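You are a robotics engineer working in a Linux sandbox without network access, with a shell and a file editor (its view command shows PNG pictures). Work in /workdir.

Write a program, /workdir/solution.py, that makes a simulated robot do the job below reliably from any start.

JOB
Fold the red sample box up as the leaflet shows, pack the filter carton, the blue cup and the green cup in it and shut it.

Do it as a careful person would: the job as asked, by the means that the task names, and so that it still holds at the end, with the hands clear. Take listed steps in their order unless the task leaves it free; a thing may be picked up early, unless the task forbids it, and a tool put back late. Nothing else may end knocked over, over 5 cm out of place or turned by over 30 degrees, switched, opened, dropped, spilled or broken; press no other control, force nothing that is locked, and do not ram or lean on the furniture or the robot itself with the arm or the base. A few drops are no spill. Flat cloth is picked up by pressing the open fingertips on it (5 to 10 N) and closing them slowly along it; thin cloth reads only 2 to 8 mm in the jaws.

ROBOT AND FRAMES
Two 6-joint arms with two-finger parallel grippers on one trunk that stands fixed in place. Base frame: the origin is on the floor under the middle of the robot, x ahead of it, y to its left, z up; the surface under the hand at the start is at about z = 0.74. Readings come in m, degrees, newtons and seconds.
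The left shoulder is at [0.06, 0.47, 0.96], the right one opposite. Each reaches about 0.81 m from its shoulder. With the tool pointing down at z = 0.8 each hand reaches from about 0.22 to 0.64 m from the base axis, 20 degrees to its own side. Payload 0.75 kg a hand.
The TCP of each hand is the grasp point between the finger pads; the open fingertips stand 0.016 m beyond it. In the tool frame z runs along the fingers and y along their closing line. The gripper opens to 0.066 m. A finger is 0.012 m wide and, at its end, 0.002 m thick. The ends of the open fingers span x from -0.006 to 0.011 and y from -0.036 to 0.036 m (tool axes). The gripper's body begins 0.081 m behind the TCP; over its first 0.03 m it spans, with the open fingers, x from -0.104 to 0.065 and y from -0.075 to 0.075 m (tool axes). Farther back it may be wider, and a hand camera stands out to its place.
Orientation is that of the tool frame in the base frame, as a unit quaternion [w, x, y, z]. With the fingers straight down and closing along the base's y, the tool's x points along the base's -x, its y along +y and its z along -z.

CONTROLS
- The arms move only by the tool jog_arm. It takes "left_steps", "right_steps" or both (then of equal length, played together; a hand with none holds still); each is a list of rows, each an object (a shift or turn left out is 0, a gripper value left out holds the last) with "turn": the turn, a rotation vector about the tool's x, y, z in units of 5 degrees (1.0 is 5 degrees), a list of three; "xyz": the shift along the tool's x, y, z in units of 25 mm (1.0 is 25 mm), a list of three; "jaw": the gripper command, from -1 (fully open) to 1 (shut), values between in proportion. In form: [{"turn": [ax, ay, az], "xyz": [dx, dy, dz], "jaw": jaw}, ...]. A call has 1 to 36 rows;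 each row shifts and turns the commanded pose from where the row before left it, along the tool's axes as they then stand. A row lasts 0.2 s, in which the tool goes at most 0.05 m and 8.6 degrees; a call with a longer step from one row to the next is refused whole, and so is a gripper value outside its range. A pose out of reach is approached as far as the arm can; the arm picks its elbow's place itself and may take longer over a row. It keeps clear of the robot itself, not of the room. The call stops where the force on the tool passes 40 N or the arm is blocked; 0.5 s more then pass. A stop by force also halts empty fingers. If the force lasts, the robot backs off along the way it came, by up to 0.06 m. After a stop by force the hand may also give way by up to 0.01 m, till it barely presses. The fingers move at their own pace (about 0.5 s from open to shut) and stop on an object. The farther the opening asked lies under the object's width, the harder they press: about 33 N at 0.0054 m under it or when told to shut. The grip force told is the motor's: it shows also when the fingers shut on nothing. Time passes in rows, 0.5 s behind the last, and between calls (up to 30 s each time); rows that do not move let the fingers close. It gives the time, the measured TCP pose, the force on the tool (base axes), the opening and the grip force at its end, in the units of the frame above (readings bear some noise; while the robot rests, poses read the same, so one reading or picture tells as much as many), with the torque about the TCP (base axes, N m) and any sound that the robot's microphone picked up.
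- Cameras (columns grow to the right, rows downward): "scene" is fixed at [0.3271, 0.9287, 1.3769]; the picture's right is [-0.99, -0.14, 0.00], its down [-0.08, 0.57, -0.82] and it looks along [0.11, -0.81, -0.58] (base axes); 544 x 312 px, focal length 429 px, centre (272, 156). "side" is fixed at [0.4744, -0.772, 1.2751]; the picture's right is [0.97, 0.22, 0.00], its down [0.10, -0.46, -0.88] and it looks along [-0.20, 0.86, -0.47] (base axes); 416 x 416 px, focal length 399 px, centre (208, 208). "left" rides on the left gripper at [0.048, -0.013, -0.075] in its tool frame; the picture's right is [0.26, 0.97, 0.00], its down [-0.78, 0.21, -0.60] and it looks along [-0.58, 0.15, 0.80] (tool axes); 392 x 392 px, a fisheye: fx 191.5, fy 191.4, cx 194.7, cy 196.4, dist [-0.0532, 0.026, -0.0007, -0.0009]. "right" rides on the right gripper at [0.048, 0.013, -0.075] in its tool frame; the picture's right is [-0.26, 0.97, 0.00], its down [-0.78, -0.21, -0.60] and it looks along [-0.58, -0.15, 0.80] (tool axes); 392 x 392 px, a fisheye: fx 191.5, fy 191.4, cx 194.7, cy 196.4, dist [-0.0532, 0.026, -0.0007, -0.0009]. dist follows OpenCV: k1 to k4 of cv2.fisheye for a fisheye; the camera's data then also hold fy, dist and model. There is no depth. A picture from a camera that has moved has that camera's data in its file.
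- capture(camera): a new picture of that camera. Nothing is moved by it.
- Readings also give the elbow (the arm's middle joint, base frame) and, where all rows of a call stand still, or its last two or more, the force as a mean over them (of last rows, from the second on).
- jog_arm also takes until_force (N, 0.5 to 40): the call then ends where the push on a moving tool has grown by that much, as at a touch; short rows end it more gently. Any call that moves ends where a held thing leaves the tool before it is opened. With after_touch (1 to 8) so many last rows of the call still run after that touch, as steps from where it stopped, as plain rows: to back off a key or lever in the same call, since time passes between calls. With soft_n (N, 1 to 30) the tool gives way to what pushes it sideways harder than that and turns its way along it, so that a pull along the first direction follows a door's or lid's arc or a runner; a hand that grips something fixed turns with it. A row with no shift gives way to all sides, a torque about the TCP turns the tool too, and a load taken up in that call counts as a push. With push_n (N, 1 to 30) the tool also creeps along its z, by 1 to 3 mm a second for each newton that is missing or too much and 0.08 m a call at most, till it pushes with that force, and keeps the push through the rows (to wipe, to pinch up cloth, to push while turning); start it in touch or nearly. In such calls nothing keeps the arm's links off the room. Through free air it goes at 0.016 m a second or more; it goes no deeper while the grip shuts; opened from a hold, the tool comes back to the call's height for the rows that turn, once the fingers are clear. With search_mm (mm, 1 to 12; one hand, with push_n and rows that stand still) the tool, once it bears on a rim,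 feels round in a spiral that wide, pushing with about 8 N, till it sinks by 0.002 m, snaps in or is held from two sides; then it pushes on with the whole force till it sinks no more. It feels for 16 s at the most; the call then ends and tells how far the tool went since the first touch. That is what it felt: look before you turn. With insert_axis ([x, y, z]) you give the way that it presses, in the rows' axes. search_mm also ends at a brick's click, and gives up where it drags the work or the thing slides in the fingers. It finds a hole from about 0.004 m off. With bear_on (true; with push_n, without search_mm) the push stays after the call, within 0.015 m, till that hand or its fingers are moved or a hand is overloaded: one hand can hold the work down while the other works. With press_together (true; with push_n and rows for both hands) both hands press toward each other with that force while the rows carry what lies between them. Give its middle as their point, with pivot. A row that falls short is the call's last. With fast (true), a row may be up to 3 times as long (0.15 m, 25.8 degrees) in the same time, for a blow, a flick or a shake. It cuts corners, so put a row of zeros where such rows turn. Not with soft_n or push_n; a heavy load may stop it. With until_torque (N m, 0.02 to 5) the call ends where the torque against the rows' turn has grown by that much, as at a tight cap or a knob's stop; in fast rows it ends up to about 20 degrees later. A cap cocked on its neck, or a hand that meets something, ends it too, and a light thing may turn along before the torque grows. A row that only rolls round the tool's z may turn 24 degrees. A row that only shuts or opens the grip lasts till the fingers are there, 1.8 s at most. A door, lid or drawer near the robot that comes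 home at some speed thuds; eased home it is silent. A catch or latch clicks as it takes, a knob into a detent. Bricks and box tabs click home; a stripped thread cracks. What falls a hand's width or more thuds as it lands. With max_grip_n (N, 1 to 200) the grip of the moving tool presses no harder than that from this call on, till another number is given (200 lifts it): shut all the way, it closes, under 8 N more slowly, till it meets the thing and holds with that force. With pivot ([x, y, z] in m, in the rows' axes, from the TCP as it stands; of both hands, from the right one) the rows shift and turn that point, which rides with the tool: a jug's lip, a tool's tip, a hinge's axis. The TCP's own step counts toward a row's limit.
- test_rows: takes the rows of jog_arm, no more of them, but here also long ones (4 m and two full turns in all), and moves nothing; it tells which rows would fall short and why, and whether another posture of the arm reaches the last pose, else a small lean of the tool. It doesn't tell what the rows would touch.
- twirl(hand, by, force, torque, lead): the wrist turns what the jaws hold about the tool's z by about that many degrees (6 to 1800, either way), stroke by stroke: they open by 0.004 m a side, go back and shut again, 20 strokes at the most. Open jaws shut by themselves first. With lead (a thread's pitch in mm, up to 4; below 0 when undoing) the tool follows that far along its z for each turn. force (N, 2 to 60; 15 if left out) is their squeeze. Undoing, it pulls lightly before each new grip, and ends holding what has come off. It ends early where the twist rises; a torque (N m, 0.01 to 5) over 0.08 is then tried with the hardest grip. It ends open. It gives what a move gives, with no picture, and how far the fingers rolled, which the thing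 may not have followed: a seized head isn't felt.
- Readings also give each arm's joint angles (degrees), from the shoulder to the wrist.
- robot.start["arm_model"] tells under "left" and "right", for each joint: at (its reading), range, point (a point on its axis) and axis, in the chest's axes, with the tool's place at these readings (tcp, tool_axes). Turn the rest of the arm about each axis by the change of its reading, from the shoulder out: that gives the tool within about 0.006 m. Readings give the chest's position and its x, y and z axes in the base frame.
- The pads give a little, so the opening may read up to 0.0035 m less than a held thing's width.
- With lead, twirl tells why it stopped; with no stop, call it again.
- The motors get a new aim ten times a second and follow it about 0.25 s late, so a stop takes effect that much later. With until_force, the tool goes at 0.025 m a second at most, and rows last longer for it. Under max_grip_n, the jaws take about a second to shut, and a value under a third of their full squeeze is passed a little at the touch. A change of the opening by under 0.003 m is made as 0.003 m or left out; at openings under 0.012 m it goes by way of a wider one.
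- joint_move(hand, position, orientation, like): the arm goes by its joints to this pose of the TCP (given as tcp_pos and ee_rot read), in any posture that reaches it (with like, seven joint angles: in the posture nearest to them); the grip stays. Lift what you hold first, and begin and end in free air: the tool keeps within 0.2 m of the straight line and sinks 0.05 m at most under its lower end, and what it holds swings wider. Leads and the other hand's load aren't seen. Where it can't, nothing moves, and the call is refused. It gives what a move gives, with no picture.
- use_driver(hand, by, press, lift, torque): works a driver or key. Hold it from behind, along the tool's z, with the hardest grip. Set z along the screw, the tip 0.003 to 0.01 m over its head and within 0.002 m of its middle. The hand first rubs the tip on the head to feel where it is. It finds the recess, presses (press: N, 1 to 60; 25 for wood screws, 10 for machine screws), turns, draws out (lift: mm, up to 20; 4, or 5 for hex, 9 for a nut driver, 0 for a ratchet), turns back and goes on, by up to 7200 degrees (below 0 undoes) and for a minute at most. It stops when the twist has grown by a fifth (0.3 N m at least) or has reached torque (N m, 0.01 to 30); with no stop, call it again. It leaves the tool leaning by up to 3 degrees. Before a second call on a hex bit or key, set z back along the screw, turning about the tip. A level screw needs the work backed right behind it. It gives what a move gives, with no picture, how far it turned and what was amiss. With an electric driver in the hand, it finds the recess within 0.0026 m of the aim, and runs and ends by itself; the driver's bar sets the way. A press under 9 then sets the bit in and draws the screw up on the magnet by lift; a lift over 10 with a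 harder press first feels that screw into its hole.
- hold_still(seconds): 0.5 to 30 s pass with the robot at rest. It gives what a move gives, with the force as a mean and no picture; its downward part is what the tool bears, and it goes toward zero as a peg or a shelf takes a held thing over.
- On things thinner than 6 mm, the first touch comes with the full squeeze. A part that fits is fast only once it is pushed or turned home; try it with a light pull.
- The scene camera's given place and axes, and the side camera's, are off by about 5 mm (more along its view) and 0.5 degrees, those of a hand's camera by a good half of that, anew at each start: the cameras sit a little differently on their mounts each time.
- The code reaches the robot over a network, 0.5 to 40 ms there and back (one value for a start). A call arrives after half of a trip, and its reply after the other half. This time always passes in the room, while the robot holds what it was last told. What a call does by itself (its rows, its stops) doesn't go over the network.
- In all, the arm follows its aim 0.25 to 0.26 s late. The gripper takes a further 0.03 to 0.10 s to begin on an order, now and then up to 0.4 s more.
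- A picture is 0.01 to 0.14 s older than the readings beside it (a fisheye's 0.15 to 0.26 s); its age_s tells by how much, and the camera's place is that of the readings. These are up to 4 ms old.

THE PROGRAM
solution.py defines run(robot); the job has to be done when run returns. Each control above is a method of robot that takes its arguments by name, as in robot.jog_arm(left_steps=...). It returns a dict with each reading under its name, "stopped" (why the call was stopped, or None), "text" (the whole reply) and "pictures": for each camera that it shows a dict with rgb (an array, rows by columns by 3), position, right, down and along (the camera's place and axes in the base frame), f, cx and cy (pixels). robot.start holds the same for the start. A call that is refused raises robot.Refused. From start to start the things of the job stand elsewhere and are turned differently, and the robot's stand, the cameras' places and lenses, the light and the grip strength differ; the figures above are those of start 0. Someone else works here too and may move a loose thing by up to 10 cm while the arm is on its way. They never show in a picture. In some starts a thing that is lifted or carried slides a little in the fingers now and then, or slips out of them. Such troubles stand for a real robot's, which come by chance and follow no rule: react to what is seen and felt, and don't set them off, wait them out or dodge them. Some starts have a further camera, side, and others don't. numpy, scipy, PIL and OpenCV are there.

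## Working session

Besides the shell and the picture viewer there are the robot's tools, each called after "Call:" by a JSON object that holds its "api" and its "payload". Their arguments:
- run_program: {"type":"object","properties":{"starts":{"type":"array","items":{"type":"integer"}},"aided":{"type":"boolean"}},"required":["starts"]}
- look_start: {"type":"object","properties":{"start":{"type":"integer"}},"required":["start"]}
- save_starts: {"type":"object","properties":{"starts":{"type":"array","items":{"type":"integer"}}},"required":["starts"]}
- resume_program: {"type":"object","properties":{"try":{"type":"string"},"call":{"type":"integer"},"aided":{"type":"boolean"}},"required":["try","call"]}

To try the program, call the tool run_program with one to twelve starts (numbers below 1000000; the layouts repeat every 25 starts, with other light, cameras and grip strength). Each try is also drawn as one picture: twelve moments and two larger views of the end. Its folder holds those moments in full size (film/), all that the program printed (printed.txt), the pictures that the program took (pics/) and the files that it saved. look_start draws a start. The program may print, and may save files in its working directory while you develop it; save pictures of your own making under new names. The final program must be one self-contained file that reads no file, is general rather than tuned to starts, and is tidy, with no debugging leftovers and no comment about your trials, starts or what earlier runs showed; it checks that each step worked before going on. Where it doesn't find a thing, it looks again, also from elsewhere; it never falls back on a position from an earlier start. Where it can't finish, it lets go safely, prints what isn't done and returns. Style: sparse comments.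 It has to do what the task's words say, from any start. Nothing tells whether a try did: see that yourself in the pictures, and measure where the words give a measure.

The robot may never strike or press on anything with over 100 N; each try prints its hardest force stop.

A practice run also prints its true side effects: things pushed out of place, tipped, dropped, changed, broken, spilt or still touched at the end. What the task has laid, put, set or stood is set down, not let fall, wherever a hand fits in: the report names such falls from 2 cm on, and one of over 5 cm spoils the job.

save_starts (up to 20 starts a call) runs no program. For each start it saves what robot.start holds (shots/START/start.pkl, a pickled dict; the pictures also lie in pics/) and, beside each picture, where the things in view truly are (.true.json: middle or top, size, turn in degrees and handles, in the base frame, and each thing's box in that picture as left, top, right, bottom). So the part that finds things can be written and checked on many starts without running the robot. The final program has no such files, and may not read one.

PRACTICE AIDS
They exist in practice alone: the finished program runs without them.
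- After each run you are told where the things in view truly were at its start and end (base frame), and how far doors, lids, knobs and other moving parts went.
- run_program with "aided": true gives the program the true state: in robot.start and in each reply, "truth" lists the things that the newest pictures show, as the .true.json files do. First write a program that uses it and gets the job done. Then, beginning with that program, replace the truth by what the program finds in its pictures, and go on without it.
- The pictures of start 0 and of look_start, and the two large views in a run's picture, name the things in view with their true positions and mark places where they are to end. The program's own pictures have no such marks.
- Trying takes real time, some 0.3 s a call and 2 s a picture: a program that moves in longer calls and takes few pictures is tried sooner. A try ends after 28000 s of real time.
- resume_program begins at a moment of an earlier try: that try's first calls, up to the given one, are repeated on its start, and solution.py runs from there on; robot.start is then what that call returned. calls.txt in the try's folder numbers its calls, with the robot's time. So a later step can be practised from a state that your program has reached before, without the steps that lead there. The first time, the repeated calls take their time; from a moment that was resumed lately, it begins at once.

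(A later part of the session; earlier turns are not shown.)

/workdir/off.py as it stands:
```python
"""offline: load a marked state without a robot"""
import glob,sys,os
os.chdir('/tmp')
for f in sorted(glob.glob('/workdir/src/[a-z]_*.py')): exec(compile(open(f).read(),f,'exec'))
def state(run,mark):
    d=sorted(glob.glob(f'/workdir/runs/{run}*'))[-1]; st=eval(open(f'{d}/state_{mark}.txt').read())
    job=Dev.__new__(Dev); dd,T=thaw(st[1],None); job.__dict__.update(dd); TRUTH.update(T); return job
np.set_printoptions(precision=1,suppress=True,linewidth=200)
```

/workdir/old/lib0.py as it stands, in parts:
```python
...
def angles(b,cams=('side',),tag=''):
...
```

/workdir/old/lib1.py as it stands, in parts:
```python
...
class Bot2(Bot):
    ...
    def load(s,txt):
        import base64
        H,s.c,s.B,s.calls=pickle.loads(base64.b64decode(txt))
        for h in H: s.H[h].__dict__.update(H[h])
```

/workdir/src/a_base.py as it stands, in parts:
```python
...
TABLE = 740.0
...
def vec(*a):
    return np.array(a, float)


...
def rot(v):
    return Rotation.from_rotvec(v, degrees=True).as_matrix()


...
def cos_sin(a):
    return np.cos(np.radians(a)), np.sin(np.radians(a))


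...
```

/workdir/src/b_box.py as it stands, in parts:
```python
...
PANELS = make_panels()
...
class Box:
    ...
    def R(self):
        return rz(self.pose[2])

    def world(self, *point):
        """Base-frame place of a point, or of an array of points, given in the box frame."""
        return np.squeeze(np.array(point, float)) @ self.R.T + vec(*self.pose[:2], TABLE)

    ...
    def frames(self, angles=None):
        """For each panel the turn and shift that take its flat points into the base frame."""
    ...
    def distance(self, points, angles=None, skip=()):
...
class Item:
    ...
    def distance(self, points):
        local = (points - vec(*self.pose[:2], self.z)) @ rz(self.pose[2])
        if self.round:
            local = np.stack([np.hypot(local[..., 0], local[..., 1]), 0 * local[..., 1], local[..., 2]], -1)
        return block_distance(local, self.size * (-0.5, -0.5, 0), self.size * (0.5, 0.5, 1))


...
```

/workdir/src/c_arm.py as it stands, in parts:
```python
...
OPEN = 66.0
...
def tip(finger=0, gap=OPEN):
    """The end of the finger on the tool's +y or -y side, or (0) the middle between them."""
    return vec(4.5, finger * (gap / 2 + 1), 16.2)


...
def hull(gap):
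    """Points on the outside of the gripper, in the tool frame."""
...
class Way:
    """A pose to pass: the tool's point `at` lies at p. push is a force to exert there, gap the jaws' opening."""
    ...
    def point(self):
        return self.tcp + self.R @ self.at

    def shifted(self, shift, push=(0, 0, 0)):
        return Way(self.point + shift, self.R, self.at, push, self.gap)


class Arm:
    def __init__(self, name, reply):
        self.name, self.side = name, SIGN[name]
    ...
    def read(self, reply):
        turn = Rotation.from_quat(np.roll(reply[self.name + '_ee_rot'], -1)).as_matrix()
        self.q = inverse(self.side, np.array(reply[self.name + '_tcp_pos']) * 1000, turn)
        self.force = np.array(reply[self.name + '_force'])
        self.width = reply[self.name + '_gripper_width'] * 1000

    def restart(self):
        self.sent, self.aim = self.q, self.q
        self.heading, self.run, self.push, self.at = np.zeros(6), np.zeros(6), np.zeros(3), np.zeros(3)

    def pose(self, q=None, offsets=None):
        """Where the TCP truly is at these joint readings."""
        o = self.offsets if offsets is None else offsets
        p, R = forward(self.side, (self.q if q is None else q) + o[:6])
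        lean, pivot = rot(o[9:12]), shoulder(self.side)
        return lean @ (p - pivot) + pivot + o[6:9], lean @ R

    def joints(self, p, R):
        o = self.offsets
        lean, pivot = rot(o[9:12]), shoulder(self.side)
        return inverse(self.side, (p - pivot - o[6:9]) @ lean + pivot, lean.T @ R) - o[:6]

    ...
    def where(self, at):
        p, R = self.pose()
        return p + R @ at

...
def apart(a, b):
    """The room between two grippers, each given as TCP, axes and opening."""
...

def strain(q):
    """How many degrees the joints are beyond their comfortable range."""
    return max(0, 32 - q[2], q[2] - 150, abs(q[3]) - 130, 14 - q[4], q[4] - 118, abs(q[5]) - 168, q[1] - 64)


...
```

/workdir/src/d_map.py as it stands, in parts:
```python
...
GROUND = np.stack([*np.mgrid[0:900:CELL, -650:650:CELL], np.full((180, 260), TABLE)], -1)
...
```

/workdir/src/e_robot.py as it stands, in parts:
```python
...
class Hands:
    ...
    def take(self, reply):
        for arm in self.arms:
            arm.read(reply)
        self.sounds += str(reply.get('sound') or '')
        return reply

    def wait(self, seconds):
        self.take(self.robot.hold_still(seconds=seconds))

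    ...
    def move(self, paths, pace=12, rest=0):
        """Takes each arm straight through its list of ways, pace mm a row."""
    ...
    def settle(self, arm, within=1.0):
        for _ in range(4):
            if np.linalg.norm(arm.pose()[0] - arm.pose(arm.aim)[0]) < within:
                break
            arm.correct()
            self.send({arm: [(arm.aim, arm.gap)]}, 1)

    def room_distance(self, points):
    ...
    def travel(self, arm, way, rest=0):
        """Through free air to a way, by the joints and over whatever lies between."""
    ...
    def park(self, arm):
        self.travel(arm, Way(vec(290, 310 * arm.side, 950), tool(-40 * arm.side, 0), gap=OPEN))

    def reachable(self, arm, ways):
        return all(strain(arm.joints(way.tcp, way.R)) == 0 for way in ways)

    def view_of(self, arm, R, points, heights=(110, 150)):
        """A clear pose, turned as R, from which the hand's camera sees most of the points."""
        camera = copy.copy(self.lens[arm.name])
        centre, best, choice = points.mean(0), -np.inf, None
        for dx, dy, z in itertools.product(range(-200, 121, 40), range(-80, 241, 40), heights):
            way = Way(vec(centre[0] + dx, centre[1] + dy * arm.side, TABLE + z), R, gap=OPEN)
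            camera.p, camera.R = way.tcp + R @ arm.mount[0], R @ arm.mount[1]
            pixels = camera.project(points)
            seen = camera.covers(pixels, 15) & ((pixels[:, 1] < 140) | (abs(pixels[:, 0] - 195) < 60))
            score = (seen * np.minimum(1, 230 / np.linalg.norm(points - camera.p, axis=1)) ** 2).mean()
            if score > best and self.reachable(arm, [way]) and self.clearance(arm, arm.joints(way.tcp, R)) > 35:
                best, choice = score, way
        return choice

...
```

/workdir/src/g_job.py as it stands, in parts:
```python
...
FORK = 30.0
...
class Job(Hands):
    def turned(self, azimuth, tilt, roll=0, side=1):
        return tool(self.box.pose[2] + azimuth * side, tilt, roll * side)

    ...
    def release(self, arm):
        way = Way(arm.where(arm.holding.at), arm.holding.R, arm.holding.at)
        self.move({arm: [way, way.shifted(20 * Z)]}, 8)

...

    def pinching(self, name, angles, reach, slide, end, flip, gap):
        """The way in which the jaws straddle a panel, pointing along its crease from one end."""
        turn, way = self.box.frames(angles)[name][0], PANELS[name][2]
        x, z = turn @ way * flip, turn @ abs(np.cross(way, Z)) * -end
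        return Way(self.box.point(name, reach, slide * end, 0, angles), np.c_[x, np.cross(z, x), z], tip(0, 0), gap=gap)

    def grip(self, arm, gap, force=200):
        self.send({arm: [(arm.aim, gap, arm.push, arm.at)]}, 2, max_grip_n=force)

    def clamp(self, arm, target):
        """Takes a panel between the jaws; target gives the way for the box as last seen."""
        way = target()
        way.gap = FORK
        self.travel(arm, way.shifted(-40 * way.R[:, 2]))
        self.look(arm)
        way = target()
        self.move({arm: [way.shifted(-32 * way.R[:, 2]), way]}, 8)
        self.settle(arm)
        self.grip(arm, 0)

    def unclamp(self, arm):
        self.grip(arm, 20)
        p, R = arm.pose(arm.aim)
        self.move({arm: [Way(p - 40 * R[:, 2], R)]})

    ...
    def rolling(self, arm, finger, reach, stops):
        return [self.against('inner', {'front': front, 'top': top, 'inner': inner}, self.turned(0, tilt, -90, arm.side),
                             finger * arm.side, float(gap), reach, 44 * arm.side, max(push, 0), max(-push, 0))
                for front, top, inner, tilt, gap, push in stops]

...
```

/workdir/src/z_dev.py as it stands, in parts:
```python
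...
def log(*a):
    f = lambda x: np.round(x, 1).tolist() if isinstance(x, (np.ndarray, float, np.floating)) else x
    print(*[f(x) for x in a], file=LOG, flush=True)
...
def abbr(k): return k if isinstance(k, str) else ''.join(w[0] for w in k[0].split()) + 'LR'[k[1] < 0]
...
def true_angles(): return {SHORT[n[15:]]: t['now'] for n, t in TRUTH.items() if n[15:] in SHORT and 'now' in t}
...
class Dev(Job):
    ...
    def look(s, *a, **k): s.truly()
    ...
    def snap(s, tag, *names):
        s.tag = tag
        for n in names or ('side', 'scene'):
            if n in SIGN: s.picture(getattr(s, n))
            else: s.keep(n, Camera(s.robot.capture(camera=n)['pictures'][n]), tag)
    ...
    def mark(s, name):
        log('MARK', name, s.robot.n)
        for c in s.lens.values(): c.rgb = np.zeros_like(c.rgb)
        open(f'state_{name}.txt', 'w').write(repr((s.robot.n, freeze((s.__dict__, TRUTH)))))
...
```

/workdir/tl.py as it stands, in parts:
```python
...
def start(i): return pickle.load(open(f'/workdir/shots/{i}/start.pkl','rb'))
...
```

```bash
cd /workdir
sed -i "s/reply.get('sound')/reply.get('heard')/" src/e_robot.py
sed -i "s/            if 'short' in rep.get('text', '') or 'sound'.*/            if rep.get('heard'): log('HEARD', rep['heard'])/" src/z_dev.py
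cat > x7.py <<'E'
class Test(Dev):
    def test(s, stage):
        arm, other = s.left, s.right; sd = arm.side; s.look()
        def say(t, *a): s.say(t, *a); log('   grip', s.robot.last['left_gripper_force'], {abbr(k): v for k, v in true_angles().items() if k in ('top', 'inner', 'front')})
        def here(arm, at): return Way(arm.where(at), arm.pose(arm.aim)[1], at, gap=arm.gap)
        s.move({arm: s.rolling(arm, -1, 36, ((90, 92, 38, 2, 42, -4),))}, 4); say('back', arm)
        s.move({arm: s.rolling(arm, -1, 44, ((90, 92, 38, 2, 46, -3),))}, 4); s.settle(arm); say('back', arm)
        for w in s.rolling(arm, -1, 43, ((90, 95, 42, 0, 43, 3), (90, 95, 50, 0, 38, 3), (90, 95, 58, 0, 33, 3), (90, 95, 64, 0, 28, 3))):
            s.move({arm: [w]}, 4); say('down', arm)
        s.mark('deep')
        z = 9
        def at(t, w): return Way(s.box.world(-65.6, 44, z), s.turned(0, t, -90), tip(1, w), gap=0)
        s.grip(arm, 0); say('shut', arm)
        for i in range(4):
            for t in (7, -2):
                s.move({arm: [at(t, arm.width)]}, rest=2); say(t, arm)
        s.snap('pressed', 'side', 'left')
        s.grip(arm, 25); say('open'); s.move({arm: [here(arm, tip(0, 0)).shifted(60*Z)]}); say('out'); s.snap('open', 'side', 'left')
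E
./mk x7.py 041 led
```

```text
runs/041_start2 MARK led 247
```

Call:
{"api": "resume_program", "payload": {"try": "041_start2", "call": 247, "aided": true}}

```text
start 2: the program ran to its end; ended at 508 s after 24 calls; force stops 0; side effects: sample box is still touched; picture: runs/043_start2/film.png
truly, at the start (base frame, m): red sample box middle [0.388, -0.023, 0.741], turned -85.0 degrees; filter carton middle [0.5, 0.246, 0.755], turned 0.0 degrees; red sample box inside top [0.39, -0.023, 0.743], turned -85.0 degrees; blue cup middle [0.348, -0.228, 0.756], turned -110.0 degrees; green cup middle [0.498, -0.216, 0.754], turned 70.0 degrees; red sample box right side middle [0.399, -0.139, 0.741], turned to 0.0 degrees (shut 90.0, open 0.0); red sample box left side middle [0.378, 0.093, 0.741], turned to 0.0 degrees (shut 90.0, open 0.0); red sample box right back ear middle [0.486, -0.131, 0.741], turned to 0.0 degrees (shut 90.0, open 0.0); red sample box left front ear middle [0.289, 0.085, 0.741], turned to -0.0 degrees (shut 90.0, open 0.0); red sample box right front ear middle [0.309, -0.146, 0.741], turned to -0.0 degrees (shut 90.0, open 0.0); red sample box front wall middle [0.3, -0.031, 0.741], turned to -0.0 degrees (shut 90.0, open 0.0); red sample box left back ear middle [0.466, 0.1, 0.741], turned to 0.0 degrees (shut 90.0, open 0.0); red sample box wall top middle [0.272, -0.033, 0.741], turned to -0.0 degrees (shut 90.0, open 0.0); red sample box right lid wing middle [0.572, -0.112, 0.741], turned to 0.0 degrees (shut 90.0, open 0.0); red sample box inner wall middle [0.245, -0.035, 0.741], turned to -0.0 degrees (shut 90.0, open 0.0); red sample box back wall middle [0.477, -0.015, 0.741], turned to -0.0 degrees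 (shut 90.0, open 0.0)
truly, at the end (base frame, m): red sample box middle [0.4, -0.052, 0.741], turned -122.0 degrees; filter carton middle [0.5, 0.246, 0.755], turned 0.0 degrees; red sample box inside top [0.402, -0.053, 0.743], turned -122.0 degrees; blue cup middle [0.328, -0.451, 0.756], turned -134.0 degrees; red sample box right back ear middle [0.42, -0.14, 0.766], turned to 85.2 degrees (shut 90.0, open 0.0); red sample box right side middle [0.352, -0.13, 0.766], turned to 88.8 degrees (shut 90.0, open 0.0); red sample box wall top middle [0.349, -0.02, 0.791], turned to 79.4 degrees (shut 90.0, open 0.0); red sample box inner wall middle [0.352, -0.022, 0.768], turned to 99.6 degrees (shut 90.0, open 0.0); red sample box back wall middle [0.476, -0.099, 0.741], turned to 0.1 degrees (shut 90.0, open 0.0); red sample box front wall middle [0.346, -0.018, 0.766], turned to 89.5 degrees (shut 90.0, open 0.0); red sample box left side middle [0.449, 0.026, 0.766], turned to 88.8 degrees (shut 90.0, open 0.0); red sample box left back ear middle [0.488, -0.031, 0.767], turned to 84.8 degrees (shut 90.0, open 0.0); red sample box lid middle [0.546, -0.143, 0.742], turned to -0.0 degrees (shut 90.0, open 0.0); red sample box right lid wing middle [0.493, -0.234, 0.742], turned to 0.6 degrees (shut 90.0, open 0.0); red sample box left lid wing middle [0.605, -0.055, 0.742], turned to 0.4 degrees (shut 90.0, open 0.0); red sample box lid flap middle [0.613, -0.185, 0.742], turned to 0.1 degrees (shut 90.0, open 0.0)
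truly, parts that move: red sample box right side turns from 90 (shut) to 0 (open) degrees: 0 at the start, 0 to 90.2 on the way, 88.8 at the end; red sample box left side turns from 90 (shut) to 0 (open) degrees: 0 at the start, 0 to 90.2 on the way, 88.8 at the end; red sample box right back ear turns from 90 (shut) to 0 (open) degrees: 0 at the start, 0 to 85.2 on the way, 85.2 at the end; red sample box left front ear turns from 90 (shut) to 0 (open) degrees: -0 at the start, -0 to -0 on the way, -0 at the end; red sample box right front ear turns from 90 (shut) to 0 (open) degrees: -0 at the start, -0 to -0 on the way, -0 at the end; red sample box front wall turns from 90 (shut) to 0 (open) degrees: -0 at the start, -0 to 90.6 on the way, 89.5 at the end; red sample box left back ear turns from 90 (shut) to 0 (open) degrees: 0 at the start, 0 to 84.9 on the way, 84.8 at the end; red sample box wall top turns from 90 (shut) to 0 (open) degrees: -0 at the start, -0 to 97.9 on the way, 79.4 at the end
```

```bash
cd /workdir && ./L
```

```text
[485] back l aim [-26.6, 44.0, 32.1] err [2.2, 0.4, 1.9] F [20.0, -11.0, -6.0] w 42.5 inner=38 top=84 front=87 sR=88 sL=88 feR=90
   grip 1.5 {'inner': 37.8, 'top': 84.4, 'front': 87.4}
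[489] back l aim [-45.6, 48.5, 41.5] err [-0.1, 0.7, 0.6] F [-1.0, 0.0, 3.0] w 46.4 inner=38 top=89 front=89
   grip 0.0 {'inner': 38.5, 'top': 88.8, 'front': 89.0}
[490] down l aim [-27.2, 44.0, 20.3] err [1.3, 0.6, 2.1] F [-15.0, 7.0, 4.0] w 43.6 inner=47 front=88
   grip 0.6 {'inner': 46.8, 'top': 89.0, 'front': 87.5}
[491] down l aim [-31.6, 44.0, 16.3] err [1.3, 0.4, 1.7] F [4.0, -1.0, 4.0] w 37.8 inner=54 sR=89 sL=89
   grip 0.1 {'inner': 54.2, 'top': 89.1, 'front': 87.8}
[492] down l aim [-36.5, 44.0, 12.9] err [1.8, -0.1, 2.4] F [21.0, -8.0, -2.0] w 32.0 inner=60 top=89
   grip 0.5 {'inner': 59.8, 'top': 89.4, 'front': 88.1}
[492] down l aim [-40.4, 44.0, 10.9] err [1.0, -0.3, 3.1] F [14.0, -4.0, -3.0] w 26.6 top=96 front=89
   grip 3.0 {'inner': 59.9, 'top': 95.7, 'front': 88.6}
MARK deep 256
[494] shut l aim [-40.4, 44.0, 10.9] err [-0.6, -0.2, 2.9] F [14.0, -4.0, -0.0] w 20.5 inner=74 top=89
   grip 27.6 {'inner': 73.7, 'top': 88.8, 'front': 88.8}
[495] 7 l aim [-65.6, 44.0, 9.0] err [-1.7, 0.4, 4.4] F [-3.0, 1.0, -0.0] w 11.9 inner=104 top=71 front=89 sR=88 sL=88 box [2.0, -2.0, 0.0]
   grip 30.8 {'inner': 103.6, 'top': 70.8, 'front': 89.4}
[497] -2 l aim [-65.6, 44.0, 9.0] err [1.2, 0.4, 5.0] F [-9.0, 4.0, 7.0] w 8.3 inner=110 top=70 front=90 box [2.0, -2.0, -1.0]
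   grip 32.8 {'inner': 110.3, 'top': 69.7, 'front': 90.4}
[498] 7 l aim [-65.6, 44.0, 9.0] err [2.3, 0.4, 3.7] F [18.0, -7.0, -3.0] w 9.4 inner=111 top=69 box [2.0, -1.0, 0.0]
   grip 32.6 {'inner': 111.3, 'top': 68.7, 'front': 90.0}
HEARD click, click
[500] -2 l aim [-65.6, 44.0, 9.0] err [-0.3, 0.1, 4.0] F [-21.0, 9.0, 7.0] w 8.3 inner=101 top=80
   grip 33.1 {'inner': 100.9, 'top': 79.6, 'front': 90.5}
[501] 7 l aim [-65.6, 44.0, 9.0] err [0.8, 0.4, 2.9] F [17.0, -7.0, -2.0] w 9.4 front=90
   grip 33.2 {'inner': 101.4, 'top': 79.0, 'front': 89.6}
[502] -2 l aim [-65.6, 44.0, 9.0] err [-0.8, 0.3, 2.9] F [-21.0, 8.0, 6.0] w 8.3 front=90
   grip 32.9 {'inner': 100.6, 'top': 79.9, 'front': 90.5}
[504] 7 l aim [-65.6, 44.0, 9.0] err [0.3, 0.5, 1.7] F [18.0, -8.0, -4.0] w 9.4 front=90
   grip 32.9 {'inner': 101.3, 'top': 79.1, 'front': 89.6}
[505] -2 l aim [-65.6, 44.0, 9.0] err [-0.7, 0.7, 2.3] F [-22.0, 9.0, 6.0] w 8.3 front=90
   grip 33.3 {'inner': 100.5, 'top': 80.0, 'front': 90.5}
[506] open inner=100 front=90
   grip 0.0 {'inner': 99.6, 'top': 79.4, 'front': 89.5}
[508] out 
   grip 0.0 {'inner': 99.6, 'top': 79.4, 'front': 89.5}
END 271 508.2 real 14
```

```bash
cd /workdir
cat > x7.py <<'E'
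class Test(Dev):
    def test(s, stage):
        arm, other = s.left, s.right; sd = arm.side; s.look(); other.restart()
        def say(t, *a): s.say(t, *a); log('   grip', s.robot.last['left_gripper_force'], {abbr(k): v for k, v in true_angles().items() if k in ('top', 'inner', 'front')})
        def here(arm, at): return Way(arm.where(at), arm.pose(arm.aim)[1], at, gap=arm.gap)
        s.move({other: [other.holding.shifted(0, -18*Z)]}); say('start', arm, other)
        z = 11
        def at(t, w): return Way(s.box.world(-65.6, 44, z), s.turned(0, t, -90), tip(1, w), gap=0)
        s.move({arm: [Way(s.box.world(-65.6, 44, z), s.turned(0, 7, -90), tip(1, 18), gap=18)]}, rest=1); say('tilt', arm)
        s.grip(arm, 0); say('shut', arm)
        for i in range(4):
            for t in (7, -3):
                s.move({arm: [at(t, arm.width)]}, rest=2); say(t, arm)
        s.grip(arm, 25); say('open'); s.move({arm: [here(arm, tip(0, 0)).shifted(60*Z)]}); say('out'); s.snap('open', 'side', 'left')
E
./mk x7.py 035 rolled
```

```text
runs/035_start2 MARK rolled 246
```

Call:
{"api": "resume_program", "payload": {"try": "035_start2", "call": 246, "aided": true}}

```text
start 2: the program ran to its end; ended at 515 s after 15 calls; force stops 0; side effects: sample box is still touched; picture: runs/044_start2/film.png
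truly, at the start (base frame, m): red sample box middle [0.388, -0.023, 0.741], turned -85.0 degrees; filter carton middle [0.5, 0.246, 0.755], turned 0.0 degrees; red sample box inside top [0.39, -0.023, 0.743], turned -85.0 degrees; blue cup middle [0.348, -0.228, 0.756], turned -110.0 degrees; green cup middle [0.498, -0.216, 0.754], turned 70.0 degrees; red sample box right side middle [0.399, -0.139, 0.741], turned to 0.0 degrees (shut 90.0, open 0.0); red sample box left side middle [0.378, 0.093, 0.741], turned to 0.0 degrees (shut 90.0, open 0.0); red sample box right back ear middle [0.486, -0.131, 0.741], turned to 0.0 degrees (shut 90.0, open 0.0); red sample box left front ear middle [0.289, 0.085, 0.741], turned to -0.0 degrees (shut 90.0, open 0.0); red sample box right front ear middle [0.309, -0.146, 0.741], turned to -0.0 degrees (shut 90.0, open 0.0); red sample box front wall middle [0.3, -0.031, 0.741], turned to -0.0 degrees (shut 90.0, open 0.0); red sample box left back ear middle [0.466, 0.1, 0.741], turned to 0.0 degrees (shut 90.0, open 0.0); red sample box wall top middle [0.272, -0.033, 0.741], turned to -0.0 degrees (shut 90.0, open 0.0); red sample box right lid wing middle [0.572, -0.112, 0.741], turned to 0.0 degrees (shut 90.0, open 0.0); red sample box inner wall middle [0.245, -0.035, 0.741], turned to -0.0 degrees (shut 90.0, open 0.0); red sample box back wall middle [0.477, -0.015, 0.741], turned to -0.0 degrees (shut 90.0, open 0.0)
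truly, at the end (base frame, m): red sample box middle [0.407, -0.054, 0.741], turned -122.0 degrees; filter carton middle [0.5, 0.246, 0.755], turned 0.0 degrees; red sample box inside top [0.408, -0.055, 0.743], turned -122.0 degrees; blue cup middle [0.328, -0.451, 0.756], turned -134.0 degrees; red sample box right back ear middle [0.424, -0.147, 0.771], turned to 85.2 degrees (shut 90.0, open 0.0); red sample box right side middle [0.356, -0.136, 0.766], turned to 78.5 degrees (shut 90.0, open 0.0); red sample box inner wall middle [0.345, -0.016, 0.796], turned to 71.7 degrees (shut 90.0, open 0.0); red sample box left front ear middle [0.389, 0.035, 0.771], turned to 86.5 degrees (shut 90.0, open 0.0); red sample box back wall middle [0.482, -0.101, 0.742], turned to 0.1 degrees (shut 90.0, open 0.0); red sample box wall top middle [0.326, -0.005, 0.784], turned to 33.1 degrees (shut 90.0, open 0.0); red sample box right front ear middle [0.318, -0.079, 0.771], turned to 85.9 degrees (shut 90.0, open 0.0); red sample box front wall middle [0.339, -0.013, 0.761], turned to 51.8 degrees (shut 90.0, open 0.0); red sample box left side middle [0.457, 0.027, 0.766], turned to 80.1 degrees (shut 90.0, open 0.0); red sample box left back ear middle [0.496, -0.029, 0.77], turned to 84.8 degrees (shut 90.0, open 0.0); red sample box lid middle [0.553, -0.145, 0.742], turned to -0.1 degrees (shut 90.0, open 0.0); red sample box right lid wing middle [0.501, -0.236, 0.742], turned to 0.6 degrees (shut 90.0, open 0.0)
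truly, parts that move: red sample box right side turns from 90 (shut) to 0 (open) degrees: 0 at the start, 0 to 87.9 on the way, 78.5 at the end; red sample box left side turns from 90 (shut) to 0 (open) degrees: 0 at the start, 0 to 87.9 on the way, 80.1 at the end; red sample box right back ear turns from 90 (shut) to 0 (open) degrees: 0 at the start, 0 to 85.2 on the way, 85.2 at the end; red sample box left front ear turns from 90 (shut) to 0 (open) degrees: -0 at the start, -0 to 86.5 on the way, 86.5 at the end; red sample box right front ear turns from 90 (shut) to 0 (open) degrees: -0 at the start, -0 to 85.9 on the way, 85.9 at the end; red sample box front wall turns from 90 (shut) to 0 (open) degrees: -0 at the start, -0 to 90.6 on the way, 51.8 at the end; red sample box left back ear turns from 90 (shut) to 0 (open) degrees: 0 at the start, 0 to 84.8 on the way, 84.8 at the end; red sample box wall top turns from 90 (shut) to 0 (open) degrees: -0 at the start, -0 to 60.1 on the way, 33.1 at the end
```

```bash
cd /workdir && ./L
```

```text
[498] start l aim [-49.9, 42.6, 14.2] err [3.5, -0.6, 5.4] F [18.0, -8.0, -7.0] w 18.0 r aim [16.6, -39.2, 3.5] err [-1.2, 0.4, 0.4] F [1.0, -6.0, 11.0] w 0.0 
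   grip 3.7 {'inner': 121.0, 'front': 90.1, 'top': 42.6}
[500] tilt l aim [-65.6, 44.0, 11.0] err [2.1, -1.4, 8.0] F [12.0, -7.0, -0.0] w 18.7 inner=120 top=41
   grip 5.9 {'inner': 120.4, 'front': 90.0, 'top': 40.9}
[501] shut l aim [-65.6, 44.0, 11.0] err [0.8, -0.7, 7.3] F [4.0, -3.0, -0.0] w 9.7 inner=123 top=54 box [3.0, -2.0, -1.0]
   grip 28.4 {'inner': 123.3, 'front': 90.6, 'top': 54.3}
[502] 7 l aim [-65.6, 44.0, 11.0] err [4.6, -0.8, 7.8] F [19.0, -9.0, 0.0] w 9.7 inner=122 top=56 box [3.0, -2.0, -1.0]
   grip 27.9 {'inner': 122.1, 'front': 90.6, 'top': 56.2}
[504] -3 l aim [-65.6, 44.0, 11.0] err [2.8, -0.8, 8.2] F [-24.0, 10.0, 6.0] w 8.3 inner=120 top=60 box [3.0, -2.0, -1.0]
   grip 23.9 {'inner': 119.9, 'front': 90.5, 'top': 59.5}
[505] 7 l aim [-65.6, 44.0, 11.0] err [4.4, -0.9, 6.7] F [18.0, -8.0, -0.0] w 9.4 top=59 box [3.0, -2.0, -1.0]
   grip 27.8 {'inner': 120.5, 'front': 90.5, 'top': 58.8}
[506] -3 l aim [-65.6, 44.0, 11.0] err [2.7, -0.7, 7.1] F [-21.0, 9.0, 4.0] w 8.3 top=60 sR=88 sL=88 box [2.0, -1.0, -1.0]
   grip 23.7 {'inner': 119.5, 'front': 90.5, 'top': 60.0}
[508] 7 l aim [-65.6, 44.0, 11.0] err [3.6, -0.8, 5.8] F [20.0, -10.0, 0.0] w 9.4 top=59 box [2.0, -1.0, -1.0]
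   grip 27.7 {'inner': 120.4, 'front': 90.5, 'top': 58.9}
[509] -3 l aim [-65.6, 44.0, 11.0] err [2.4, -0.7, 6.5] F [-25.0, 9.0, 4.0] w 8.3 top=60 box [2.0, -1.0, -1.0]
   grip 23.9 {'inner': 119.4, 'front': 90.5, 'top': 60.1}
[510] 7 l aim [-65.6, 44.0, 11.0] err [3.7, -0.5, 5.7] F [19.0, -9.0, 1.0] w 9.4 top=59 box [2.0, -1.0, -1.0]
   grip 27.0 {'inner': 120.2, 'front': 90.5, 'top': 59.2}
[511] -3 l aim [-65.6, 44.0, 11.0] err [2.1, -0.4, 6.4] F [-23.0, 10.0, 3.0] w 8.3 inner=119 top=60 box [2.0, -1.0, -1.0]
   grip 23.8 {'inner': 119.3, 'front': 90.5, 'top': 60.1}
[512] open inner=111 front=89 top=50 box [2.0, -1.0, -1.0]
   grip 0.8 {'inner': 110.6, 'front': 89.1, 'top': 49.9}
[515] out inner=72 front=52 top=33 sR=78 sL=80 box [2.0, 0.0, -1.0]
   grip 0.1 {'inner': 71.7, 'front': 51.8, 'top': 33.1}
END 261 514.8 real 11
```

```bash
cd /workdir
python3 - <<'E'
import re
p='/workdir/src/c_arm.py'; t=open(p).read()
t=t.replace('''        return Way(self.point + shift, self.R, self.at, push, self.gap)
''','''        return Way(self.point + shift, self.R, self.at, push, self.gap)

    def swung(self, hinge, turn):
        return Way(hinge + rot(turn) @ (self.point - hinge), rot(turn) @ self.R, self.at, self.push, self.gap)
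''')
t=t.replace('''def strain(q):
    """How many degrees the joints are beyond their comfortable range."""
    return max(0, 32 - q[2], q[2] - 150, abs(q[3]) - 130, 14 - q[4], q[4] - 118, abs(q[5]) - 168, q[1] - 64)
''','''def slack(q):
    """How many degrees the joints are inside their comfortable range."""
    return min(q[2] - 32, 150 - q[2], 130 - abs(q[3]), q[4] - 14, 118 - q[4], 168 - abs(q[5]), 64 - q[1])
''')
open(p,'w').write(t)
p='/workdir/src/e_robot.py'; t=open(p).read()
t=t.replace("all(strain(arm.joints(way.tcp, way.R)) == 0 for way in ways)","all(slack(arm.joints(way.tcp, way.R)) >= 0 for way in ways)")
open(p,'w').write(t)
p='/workdir/src/g_job.py'; t=open(p).read()
a=t.index('    def pinching('); b=t.index('    def grip(')
t=t[:a]+'''    def pinching(self, name, angles, reach, slide, lean, flip, above=0.0):
        """The way in which the jaws straddle a panel, pointing at its crease (lean 0) or along it (90)."""
        turn, way = self.box.frames(angles)[name][0], PANELS[name][2]
        c, s = cos_sin(lean)
        y, z = turn[:, 2] * flip, -turn @ (way * c + abs(np.cross(way, Z)) * s)
        return Way(self.box.point(name, reach, slide, above, angles), np.c_[np.cross(y, z), y, z], tip(0, 0))

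'''+t[b:]
open(p,'w').write(t)
E
grep -n "limit\|range" runs/042*/log.txt | head -2; python3 - <<'E'
import pickle
s=pickle.load(open('/workdir/shots/2/start.pkl','rb'))
for j in s['arm_model']['right']['joints'] if 'joints' in s['arm_model']['right'] else s['arm_model']['right']: print(j)
print(s['text'][-1500:])
E
cat > t17.py <<'E'
from off import *
job=state('043','deep'); job.items={}; job.stand=np.full(GROUND.shape[:2],500.)
box=job.box; box.angles.update(front=90,top=80,inner=100,back=55)
box.angles.update({('side',1):89,('side',-1):89})
for reach,slide in ((33,28),(37,28),(37,32)):
  for lean in (90,75,60,50,40,30):
    o=[]
    for flip in (1,-1):
      for a in (135,145):
        n=('wing',-1); w=job.pinching(n,{n:a},reach,slide,lean,flip); pts=w.tcp+hull(3.)@w.R.T
        o.append((round(box.distance(pts,{n:a},skip=[k for k in PANELS if k!='lid']).min()),round(box.distance(pts,{n:a},skip=[k for k in PANELS if k!='flap']).min())))
    print(reach,slide,lean,o)
E
python3 t17.py
```

```text
at
range
point
axis
slides
tcp
tool_axes
time_s: 0.0
left_tcp_pos: [0.3406, 0.091, 1.0358]
left_ee_rot: [-0.005, 0.003, 1.0, 0.007]
left_force: [-0.1, 0.7, 0.5]
left_moment: [0.05, 0.03, 0.03]
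left_gripper_width: 0.0659
left_gripper_force: 0.0
left_joint angles: [53.5, 23.9, 0.0, 61.2, 0.0, 95.9, 53.2]
left_elbow: [0.1651, 0.3279, 1.2099]
right_tcp_pos: [0.4392, -0.2639, 1.0048]
right_ee_rot: [-0.006, -0.001, 1.0, -0.004]
right_force: [-0.6, 0.0, 0.2]
right_moment: [0.02, -0.01, -0.01]
right_gripper_width: 0.0659
right_gripper_force: 0.1
right_joint angles: [28.6, 15.2, 0.0, 80.5, -0.1, 85.3, 28.4]
right_elbow: [0.1789, -0.405, 1.2341]
chest position: [-0.0001, -0.0002, 0.96]
chest axes: [[1.0, 0.0, 0.0], [0.0, 1.0, 0.0], [0.0, 0.0, 1.0]]
33 28 90 [(-1, 0), (-1, -1), (1, 1), (0, -1)]
33 28 75 [(5, -1), (2, -1), (7, 0), (1, -1)]
33 28 60 [(11, 4), (5, 1), (13, 0), (6, 2)]
33 28 50 [(15, 3), (8, 2), (16, 4), (9, 0)]
33 28 40 [(17, 3), (10, -1), (17, 5), (3, 1)]
33 28 30 [(18, 10), (1, 2), (17, 13), (4, -1)]
37 28 90 [(1, 0), (1, -1), (3, -1), (-1, 1)]
37 28 75 [(7, 0), (2, -1), (9, 3), (3, -1)]
37 28 60 [(14, 3), (7, 3), (16, 3), (8, 3)]
37 28 50 [(18, 6), (10, 2), (19, 4), (11, -1)]
37 28 40 [(20, 5), (10, 0), (20, 8), (5, 2)]
37 28 30 [(21, 13), (4, 0), (20, 16), (6, 0)]
37 32 90 [(3, 0), (1, 0), (5, -1), (3, -1)]
37 32 75 [(9, 0), (5, -1), (11, 4), (6, -1)]
37 32 60 [(15, 7), (9, 3), (16, 4), (10, 3)]
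37 32 50 [(18, 6), (11, 2), (19, 8), (12, -1)]
37 32 40 [(20, 7), (14, 0), (20, 8), (8, 2)]
37 32 30 [(21, 13), (4, 0), (20, 16), (6, 0)]
```

View /workdir/start0/pics/000_scene.png

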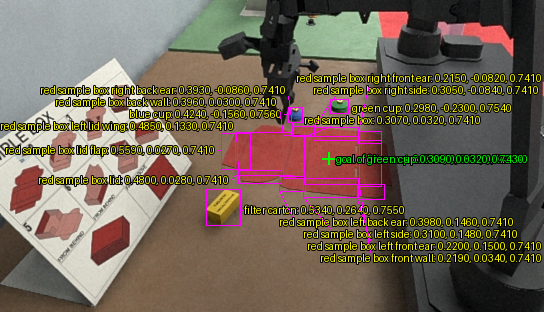

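```bash
cd /workdir && python3 - <<'E'
import pickle
s=pickle.load(open('/workdir/shots/2/start.pkl','rb'))
m=s['arm_model']['right']; print(m['at'],m['range'])
E
python3 - <<'E'
p='/workdir/src/e_robot.py'; t=open(p).read()
t=t.replace('''    def view_of(''','''    def rate(self, arm, ways, beside=(), floor=-np.inf):
        """The least room that the ways leave: to the joints' limits, the surroundings and the other hand's ways."""
        joints = np.array([arm.joints(way.tcp, way.R) for way in ways])
        room = min(30, 2 * min(map(slack, joints)), 120 - abs(np.diff(joints, axis=0)).max(initial=0))
        for way in ways:
            if room > floor:
                gap = way.gap or 0.0
                points = way.tcp + hull(gap) @ way.R.T
                body = points[hull(gap)[:, 2] < -40]
                room = min(room, self.room_distance(points).min(), body[:, 2].min() - TABLE,
                           *(apart((way.tcp, way.R, gap), (w.tcp, w.R, w.gap or 0.0)) for w in beside))
        return room

    def choose(self, arm, plan, *options, beside=()):
        """Of the plan's options, each in order of preference, those that leave most room."""
        best, choice = -np.inf, None
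        for index in itertools.product(*(range(len(o)) for o in options)):
            values = [o[i] for o, i in zip(options, index)]
            if 30 - sum(index) > best:
                room = self.rate(arm, plan(*values), beside, best + sum(index)) - sum(index)
                if room > best:
                    best, choice = room, values
        self.room = best
        return choice

    def view_of(''')
open(p,'w').write(t)
p='/workdir/src/g_job.py'; t=open(p).read()
t+='''
    def front_grip(self, lean, flip):
        return self.pinching('front', {}, 30, 50, lean, flip, 2.8)

    def lid_raising(self, lean, flip):
        ways = [self.pinching('flap', {'back': back}, 24, -45, lean, flip) for back in (0, 10, 20, 30, 45, 60, 75, 90)]
        hinge = self.box.world(-65.5, 0, 0)
        return [way.swung(hinge, self.box.R @ Y * -pitch) for way, pitch in zip(ways, (16, 12, 6, 0, 0, 0, 0, 0))]

    def wing_twisting(self, side, lean, flip, back):
        name, start = ('wing', side), self.box.angles['back']
        return [self.pinching(name, {name: a, 'back': start + (back - start) * min(a / 80, 1)}, 36, 30, lean, flip)
                for a in np.linspace(self.box.angles[name], 145, 9)]

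    def flap_twisting(self, lean, flip, back, top):
        start = self.box.angles['back']
        return [self.pinching('flap', {'flap': a, 'back': start + (back - start) * a / top}, 24, -30, lean, flip)
                for a in np.linspace(self.box.angles['flap'], top, 8)]
'''
open(p,'w').write(t)
E
cat > t17.py <<'E'
from off import *
job=state('043','deep'); job.items={}; job.stand=np.full(GROUND.shape[:2],500.)
box=job.box; box.angles.update(front=90,top=80,inner=100,back=55,flap=0,lid=0)
box.angles.update({('side',1):89,('side',-1):89,('wing',1):0,('wing',-1):0}); L,R=job.arms
for a in job.arms: a.offsets*=0
for pose in ((335,-90,-60),(335,-130,-60),(335,-90,-75),(335,-130,-75),(335,-90,-90),(335,-130,-90),(360,-130,-90),(310,-110,-45),(310,-150,-60)):
    box.pose=vec(*pose); o=[]
    def c(*a,**k): v=job.choose(*a,**k); o.append((v,round(job.room))); return v
    h=c(L,lambda l,f:[job.front_grip(l,f),job.front_grip(l,f).swung(box.world(-65.5,0,0),box.R@Y*-16)],(20,35,0),(1,-1)); H=[job.front_grip(*h)]
    c(R,job.lid_raising,(-30,-45,-15,-60,0),(1,-1),beside=H)
    for sd in (1,-1): c(R,lambda *a:job.wing_twisting(sd,*a),(60,70),(1,-1),(55,70,88),beside=H)
    c(R,lambda *a:job.flap_twisting(*a,115),(-15,0,-30,-45),(1,-1),(55,40,25),beside=H)
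    print(pose,o)
E
python3 t17.py
```

```text
[28.57, 15.16, 0.0, 80.46, -0.12, 85.26, 28.39] [[-175.0, 175.0], [-104.0, 70.0], [0.0, 0.0], [2.0, 178.0], [-175.0, 175.0], [-105.0, 126.0], [-175.0, 175.0]]
(335, -90, -60) [([0, 1], 18), ([-30, 1], 29), ([60, 1, 55], -41), ([70, 1, 55], 15), ([-15, 1, 25], 28)]
(335, -130, -60) [([0, 1], -6), ([-30, 1], 30), ([60, 1, 55], -41), ([70, 1, 55], 13), ([-15, 1, 25], 28)]
(335, -90, -75) [([0, 1], 10), ([0, 1], 26), ([70, 1, 55], 21), ([70, 1, 55], -12), ([-15, 1, 25], 28)]
(335, -130, -75) [([20, 1], -41), ([0, 1], 26), ([70, 1, 55], 21), ([70, 1, 55], -17), ([-15, 1, 25], 28)]
(335, -90, -90) [([0, 1], -3), ([0, 1], 6), ([70, 1, 55], 20), ([60, -1, 55], -28), ([0, 1, 25], 9)]
(335, -130, -90) [([20, 1], -41), ([0, 1], 9), ([70, 1, 55], 22), ([70, 1, 55], -34), ([0, 1, 25], 23)]
(360, -130, -90) [([20, 1], -41), ([0, 1], 19), ([70, 1, 55], 26), ([70, 1, 55], -27), ([0, 1, 25], 23)]
(310, -110, -45) [([20, 1], 28), ([-30, 1], 30), ([60, 1, 55], -41), ([70, 1, 55], 29), ([-15, 1, 25], 28)]
(310, -150, -60) [([20, 1], -13), ([-15, 1], 28), ([70, -1, 55], 5), ([70, 1, 55], 2), ([-15, 1, 25], 28)]
```

```bash
cd /workdir && cat > t17.py <<'E'
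from off import *
job=state('043','deep'); job.items={}; job.stand=np.full(GROUND.shape[:2],500.)
box=job.box; box.angles.update(front=90,top=80,inner=100,back=55,flap=0,lid=0)
box.angles.update({('side',1):89,('side',-1):89,('wing',1):0,('wing',-1):0}); L,R=job.arms
for a in job.arms: a.offsets*=0
for yaw in (-30,-45,-60,-75):
 for y in (-50,-90,-130):
  o=[]
  for x in (290,320,350,380):
    box.pose=vec(x,y,yaw); r=[]
    def c(*a,**k): v=job.choose(*a,**k); r.append(max(-9,round(job.room))); return v
    h=c(L,lambda l,f:[job.front_grip(l,f)],(0,20,-15),(1,)); H=[job.front_grip(*h)]
    c(R,job.lid_raising,(-30,-45,-15,-60,0),(1,-1),beside=H)
    for sd in (1,-1): c(R,lambda *a:job.wing_twisting(sd,*a),(60,70),(1,-1),(55,88),beside=H)
    c(R,lambda *a:job.flap_twisting(*a,115),(-15,0,-30,-45),(1,-1),(55,40,25),beside=H)
    o.append(' '.join('%2d'%v for v in r))
  print(yaw,y,' | '.join(o))
E
python3 t17.py
```

```text
-30 -50 29  9 -9 30 28 | 30  2 -9 29 28 | 30  8 -9 23 28 | 30  8 -9  3 22
-30 -90 29 12 -9 30 28 | 29  8 -9 30 28 | 29 16 -9 29 28 | 28  8 -9 18 28
-30 -130 29 13 -9 30 28 | 28 14 -9 30 28 | 21 16 -9 30 28 | 13  8 -9 26 28
-45 -50 30 30 -9 29 28 | 30 30 -9 30 28 | 30 23 -9 30 28 | 29 14 -9 29 28
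-45 -90 30 30 -9 29 28 | 29 30 -9 29 28 | 24 23 -9 30 28 | 16 14 -9 30 28
-45 -130 24 30 -9 25 28 | 17 30 -9 29 28 |  8 22 -9 30 28 | -5 13 -9 30 28
-60 -50 30 28 -9  4 28 | 30 28 -9 15 28 | 30 28 -9 26 28 | 24 30 -9 29 28
-60 -90 30 28  2 -2 28 | 23 28 -9  9 28 | 16 30 -9 21 28 |  5 30 -9 29 28
-60 -130 11 28  4 -5 28 |  2 29 -7  7 28 | -9 30 -9 18 28 | -9 30 -9 29 28
-75 -50 30 26 29 -9 24 | 30 26 21 -9 28 | 28 22 -5  1 15 | 22 22 -9 11 15
-75 -90 24 26 29 -9 18 | 19 19 29 -9 15 | 12 22 12 -7 15 |  3 22 -9  4 15
-75 -130  5 12 23 -9 15 | -3 19 22 -9 15 | -9 22 20 -9 15 | -9 28 -9 -1 28
```

```bash
cd /workdir && python3 - <<'E'
p='/workdir/src/g_job.py'; t=open(p).read()
t=t.replace("self.pinching('front', {}, 30, 50, lean, flip, 2.8)","self.pinching('front', {'front': 90}, 15, 50, lean, flip, 2.8)")
t=t.replace('''    def clamp(self, arm, target):''','''    def clamp(self, arm, target, gap=FORK, depth=40):''')
t=t.replace('''        way.gap = FORK
        self.travel(arm, way.shifted(-40 * way.R[:, 2]))''','''        way.gap = gap
        self.travel(arm, way.shifted(-depth * way.R[:, 2]))''')
t=t.replace("[way.shifted(-32 * way.R[:, 2]), way]","[way.shifted((8 - depth) * way.R[:, 2]), way]")
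t=t.replace('''    def unclamp(self, arm):
        self.grip(arm, 20)
        p, R = arm.pose(arm.aim)
        self.move({arm: [Way(p - 40 * R[:, 2], R)]})''','''    def unclamp(self, arm, depth=40, gap=24):
        self.grip(arm, gap)
        p, R = arm.pose(arm.aim)
        self.move({arm: [Way(p - depth * R[:, 2], R)]})''')
open(p,'w').write(t)
E
cat > x7.py <<'E'
class Test(Dev):
    def slide(s, arm, grip, pose):
        start, ways = s.box.pose.copy(), []
        for t in np.linspace(0, 1, 6)[1:]:
            s.box.pose = start + (vec(*pose) - start) * t; ways.append(grip())
        s.move({arm: ways}, 8); s.settle(arm); s.say('slid', arm); s.look()
    def test(s, stage):
        L, R = s.arms; box = s.box
        if stage == 'deep':
            def at(t, w): return Way(s.box.world(-65.6, 44, 9), s.turned(0, t, -90), tip(1, w), gap=0)
            s.grip(L, 0)
            for t in (7, -2, 7, -2): s.move({L: [at(t, L.width)]}, rest=2)
            s.unclamp(L, 60); s.release(R); s.park(R); s.say('latched'); s.look(); s.mark('latched'); stage = 'latched'
        grip = lambda: s.front_grip(0, 1)
        if stage == 'latched':
            s.clamp(L, grip, 30, 55); s.say('got', L); s.slide(L, grip, (330, -60, -50))
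            ways = s.lid_raising(*s.choose(R, s.lid_raising, (-30, -45, -15, -60, 0), (1, -1), beside=[grip()])); log(s.room)
            w = ways[0].shifted(-40 * ways[0].R[:, 2]); w.gap = 56; s.travel(R, w)
            hinge = box.world(-65.5, 0, 0); H = [grip().swung(hinge, box.R @ Y * -p) for p in (16, 12, 6, 0, 0, 0, 0, 0)]
            s.move({L: H[:1]}); s.say('pitched', L); log(TRUTH['red sample box lid flap']['centre'], ways[0].point)
            s.move({R: ways[:1]}, 8); s.grip(R, 0); s.say('shut', R)
            for h, w in zip(H[1:], ways[1:]): s.move({L: [h], R: [w]}, 10); s.say('up', R, L)
            s.wait(8); s.move({R: ways[-2:-4:-1]}); s.unclamp(R); s.say('out'); s.look(); s.snap('back', 'side', 'right'); s.mark('back'); stage = 'back'
        if stage == 'back':
            for sd, pose in ((-1, None), (1, (305, -70, -78))):
                if pose: s.park(R); s.slide(L, grip, pose)
                o = s.choose(R, lambda *a: s.wing_twisting(sd, *a), (60, 70), (1, -1), (55, 70, 88), beside=[grip()]); log(o, s.room)
                s.clamp(R, lambda: s.wing_twisting(sd, *o)[0]); s.say('shut', R); ways = s.wing_twisting(sd, *o)
                for w in ways[1:]: s.move({R: [w]}); s.say('twist', R)
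                s.snap('over', 'side'); s.wait(12); s.say('held'); s.move({R: ways[-2:-5:-1]}); s.unclamp(R); s.say('out'); s.look()
            s.park(R); s.slide(L, grip, (330, -60, -50)); s.snap('wings', 'side'); s.mark('wings')
E
./mk x7.py 043 deep
```

```text
runs/043_start2 MARK deep 256
```

Call:
{"api": "resume_program", "payload": {"try": "043_start2", "call": 256, "aided": true}}

```text
start 2: the program ran to its end; ended at 652 s after 83 calls; force stops 0; side effects: sample box front is still touched; sample box inner is still touched; picture: runs/045_start2/film.png
truly, at the start (base frame, m): red sample box middle [0.388, -0.023, 0.741], turned -85.0 degrees; filter carton middle [0.5, 0.246, 0.755], turned 0.0 degrees; red sample box inside top [0.39, -0.023, 0.743], turned -85.0 degrees; blue cup middle [0.348, -0.228, 0.756], turned -110.0 degrees; green cup middle [0.498, -0.216, 0.754], turned 70.0 degrees; red sample box right side middle [0.399, -0.139, 0.741], turned to 0.0 degrees (shut 90.0, open 0.0); red sample box left side middle [0.378, 0.093, 0.741], turned to 0.0 degrees (shut 90.0, open 0.0); red sample box right back ear middle [0.486, -0.131, 0.741], turned to 0.0 degrees (shut 90.0, open 0.0); red sample box left front ear middle [0.289, 0.085, 0.741], turned to -0.0 degrees (shut 90.0, open 0.0); red sample box right front ear middle [0.309, -0.146, 0.741], turned to -0.0 degrees (shut 90.0, open 0.0); red sample box front wall middle [0.3, -0.031, 0.741], turned to -0.0 degrees (shut 90.0, open 0.0); red sample box left back ear middle [0.466, 0.1, 0.741], turned to 0.0 degrees (shut 90.0, open 0.0); red sample box wall top middle [0.272, -0.033, 0.741], turned to -0.0 degrees (shut 90.0, open 0.0); red sample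 box right lid wing middle [0.572, -0.112, 0.741], turned to 0.0 degrees (shut 90.0, open 0.0); red sample box inner wall middle [0.245, -0.035, 0.741], turned to -0.0 degrees (shut 90.0, open 0.0); red sample box back wall middle [0.477, -0.015, 0.741], turned to -0.0 degrees (shut 90.0, open 0.0)
truly, at the end (base frame, m): red sample box middle [0.33, -0.06, 0.743], turned -140.0 degrees; filter carton middle [0.5, 0.246, 0.755], turned 0.0 degrees; red sample box inside top [0.331, -0.062, 0.744], turned -140.0 degrees; blue cup middle [0.328, -0.451, 0.756], turned -134.0 degrees; green cup middle [0.417, -0.451, 0.754], turned 42.0 degrees; red sample box inner wall middle [0.292, -0.016, 0.769], turned to 100.2 degrees (shut 90.0, open 0.0); red sample box front wall middle [0.288, -0.011, 0.768], turned to 89.7 degrees (shut 90.0, open 0.0); red sample box wall top middle [0.29, -0.014, 0.793], turned to 80.3 degrees (shut 90.0, open 0.0); red sample box left side middle [0.4, -0.002, 0.769], turned to 88.8 degrees (shut 90.0, open 0.0); red sample box left back ear middle [0.419, -0.067, 0.769], turned to 86.0 degrees (shut 90.0, open 0.0); red sample box right side middle [0.259, -0.12, 0.766], turned to 88.8 degrees (shut 90.0, open 0.0); red sample box back wall middle [0.383, -0.124, 0.759], turned to 39.2 degrees (shut 90.0, open 0.0); red sample box right lid wing middle [0.349, -0.224, 0.826], turned to 85.7 degrees (shut 90.0, open 0.0); red sample box left lid wing middle [0.485, -0.111, 0.829], turned to 85.0 degrees (shut 90.0, open 0.0); red sample box lid flap middle [0.462, -0.222, 0.862], turned to -1.2 degrees (shut 90.0, open 0.0); red sample box lid middle [0.423, -0.175, 0.812], turned to 0.4 degrees (shut 90.0, open 0.0)
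truly, parts that move: red sample box right side turns from 90 (shut) to 0 (open) degrees: 0 at the start, 0 to 90.2 on the way, 88.8 at the end; red sample box left side turns from 90 (shut) to 0 (open) degrees: 0 at the start, 0 to 90.2 on the way, 88.8 at the end; red sample box right back ear turns from 90 (shut) to 0 (open) degrees: 0 at the start, 0 to 88.9 on the way, 86.2 at the end; red sample box left front ear turns from 90 (shut) to 0 (open) degrees: -0 at the start, -0 to -0 on the way, -0 at the end; red sample box right front ear turns from 90 (shut) to 0 (open) degrees: -0 at the start, -0 to -0 on the way, -0 at the end; red sample box front wall turns from 90 (shut) to 0 (open) degrees: -0 at the start, -0 to 90.6 on the way, 89.7 at the end; red sample box left back ear turns from 90 (shut) to 0 (open) degrees: 0 at the start, 0 to 88.9 on the way, 86 at the end; red sample box wall top turns from 90 (shut) to 0 (open) degrees: -0 at the start, -0 to 97.9 on the way, 80.3 at the end
```

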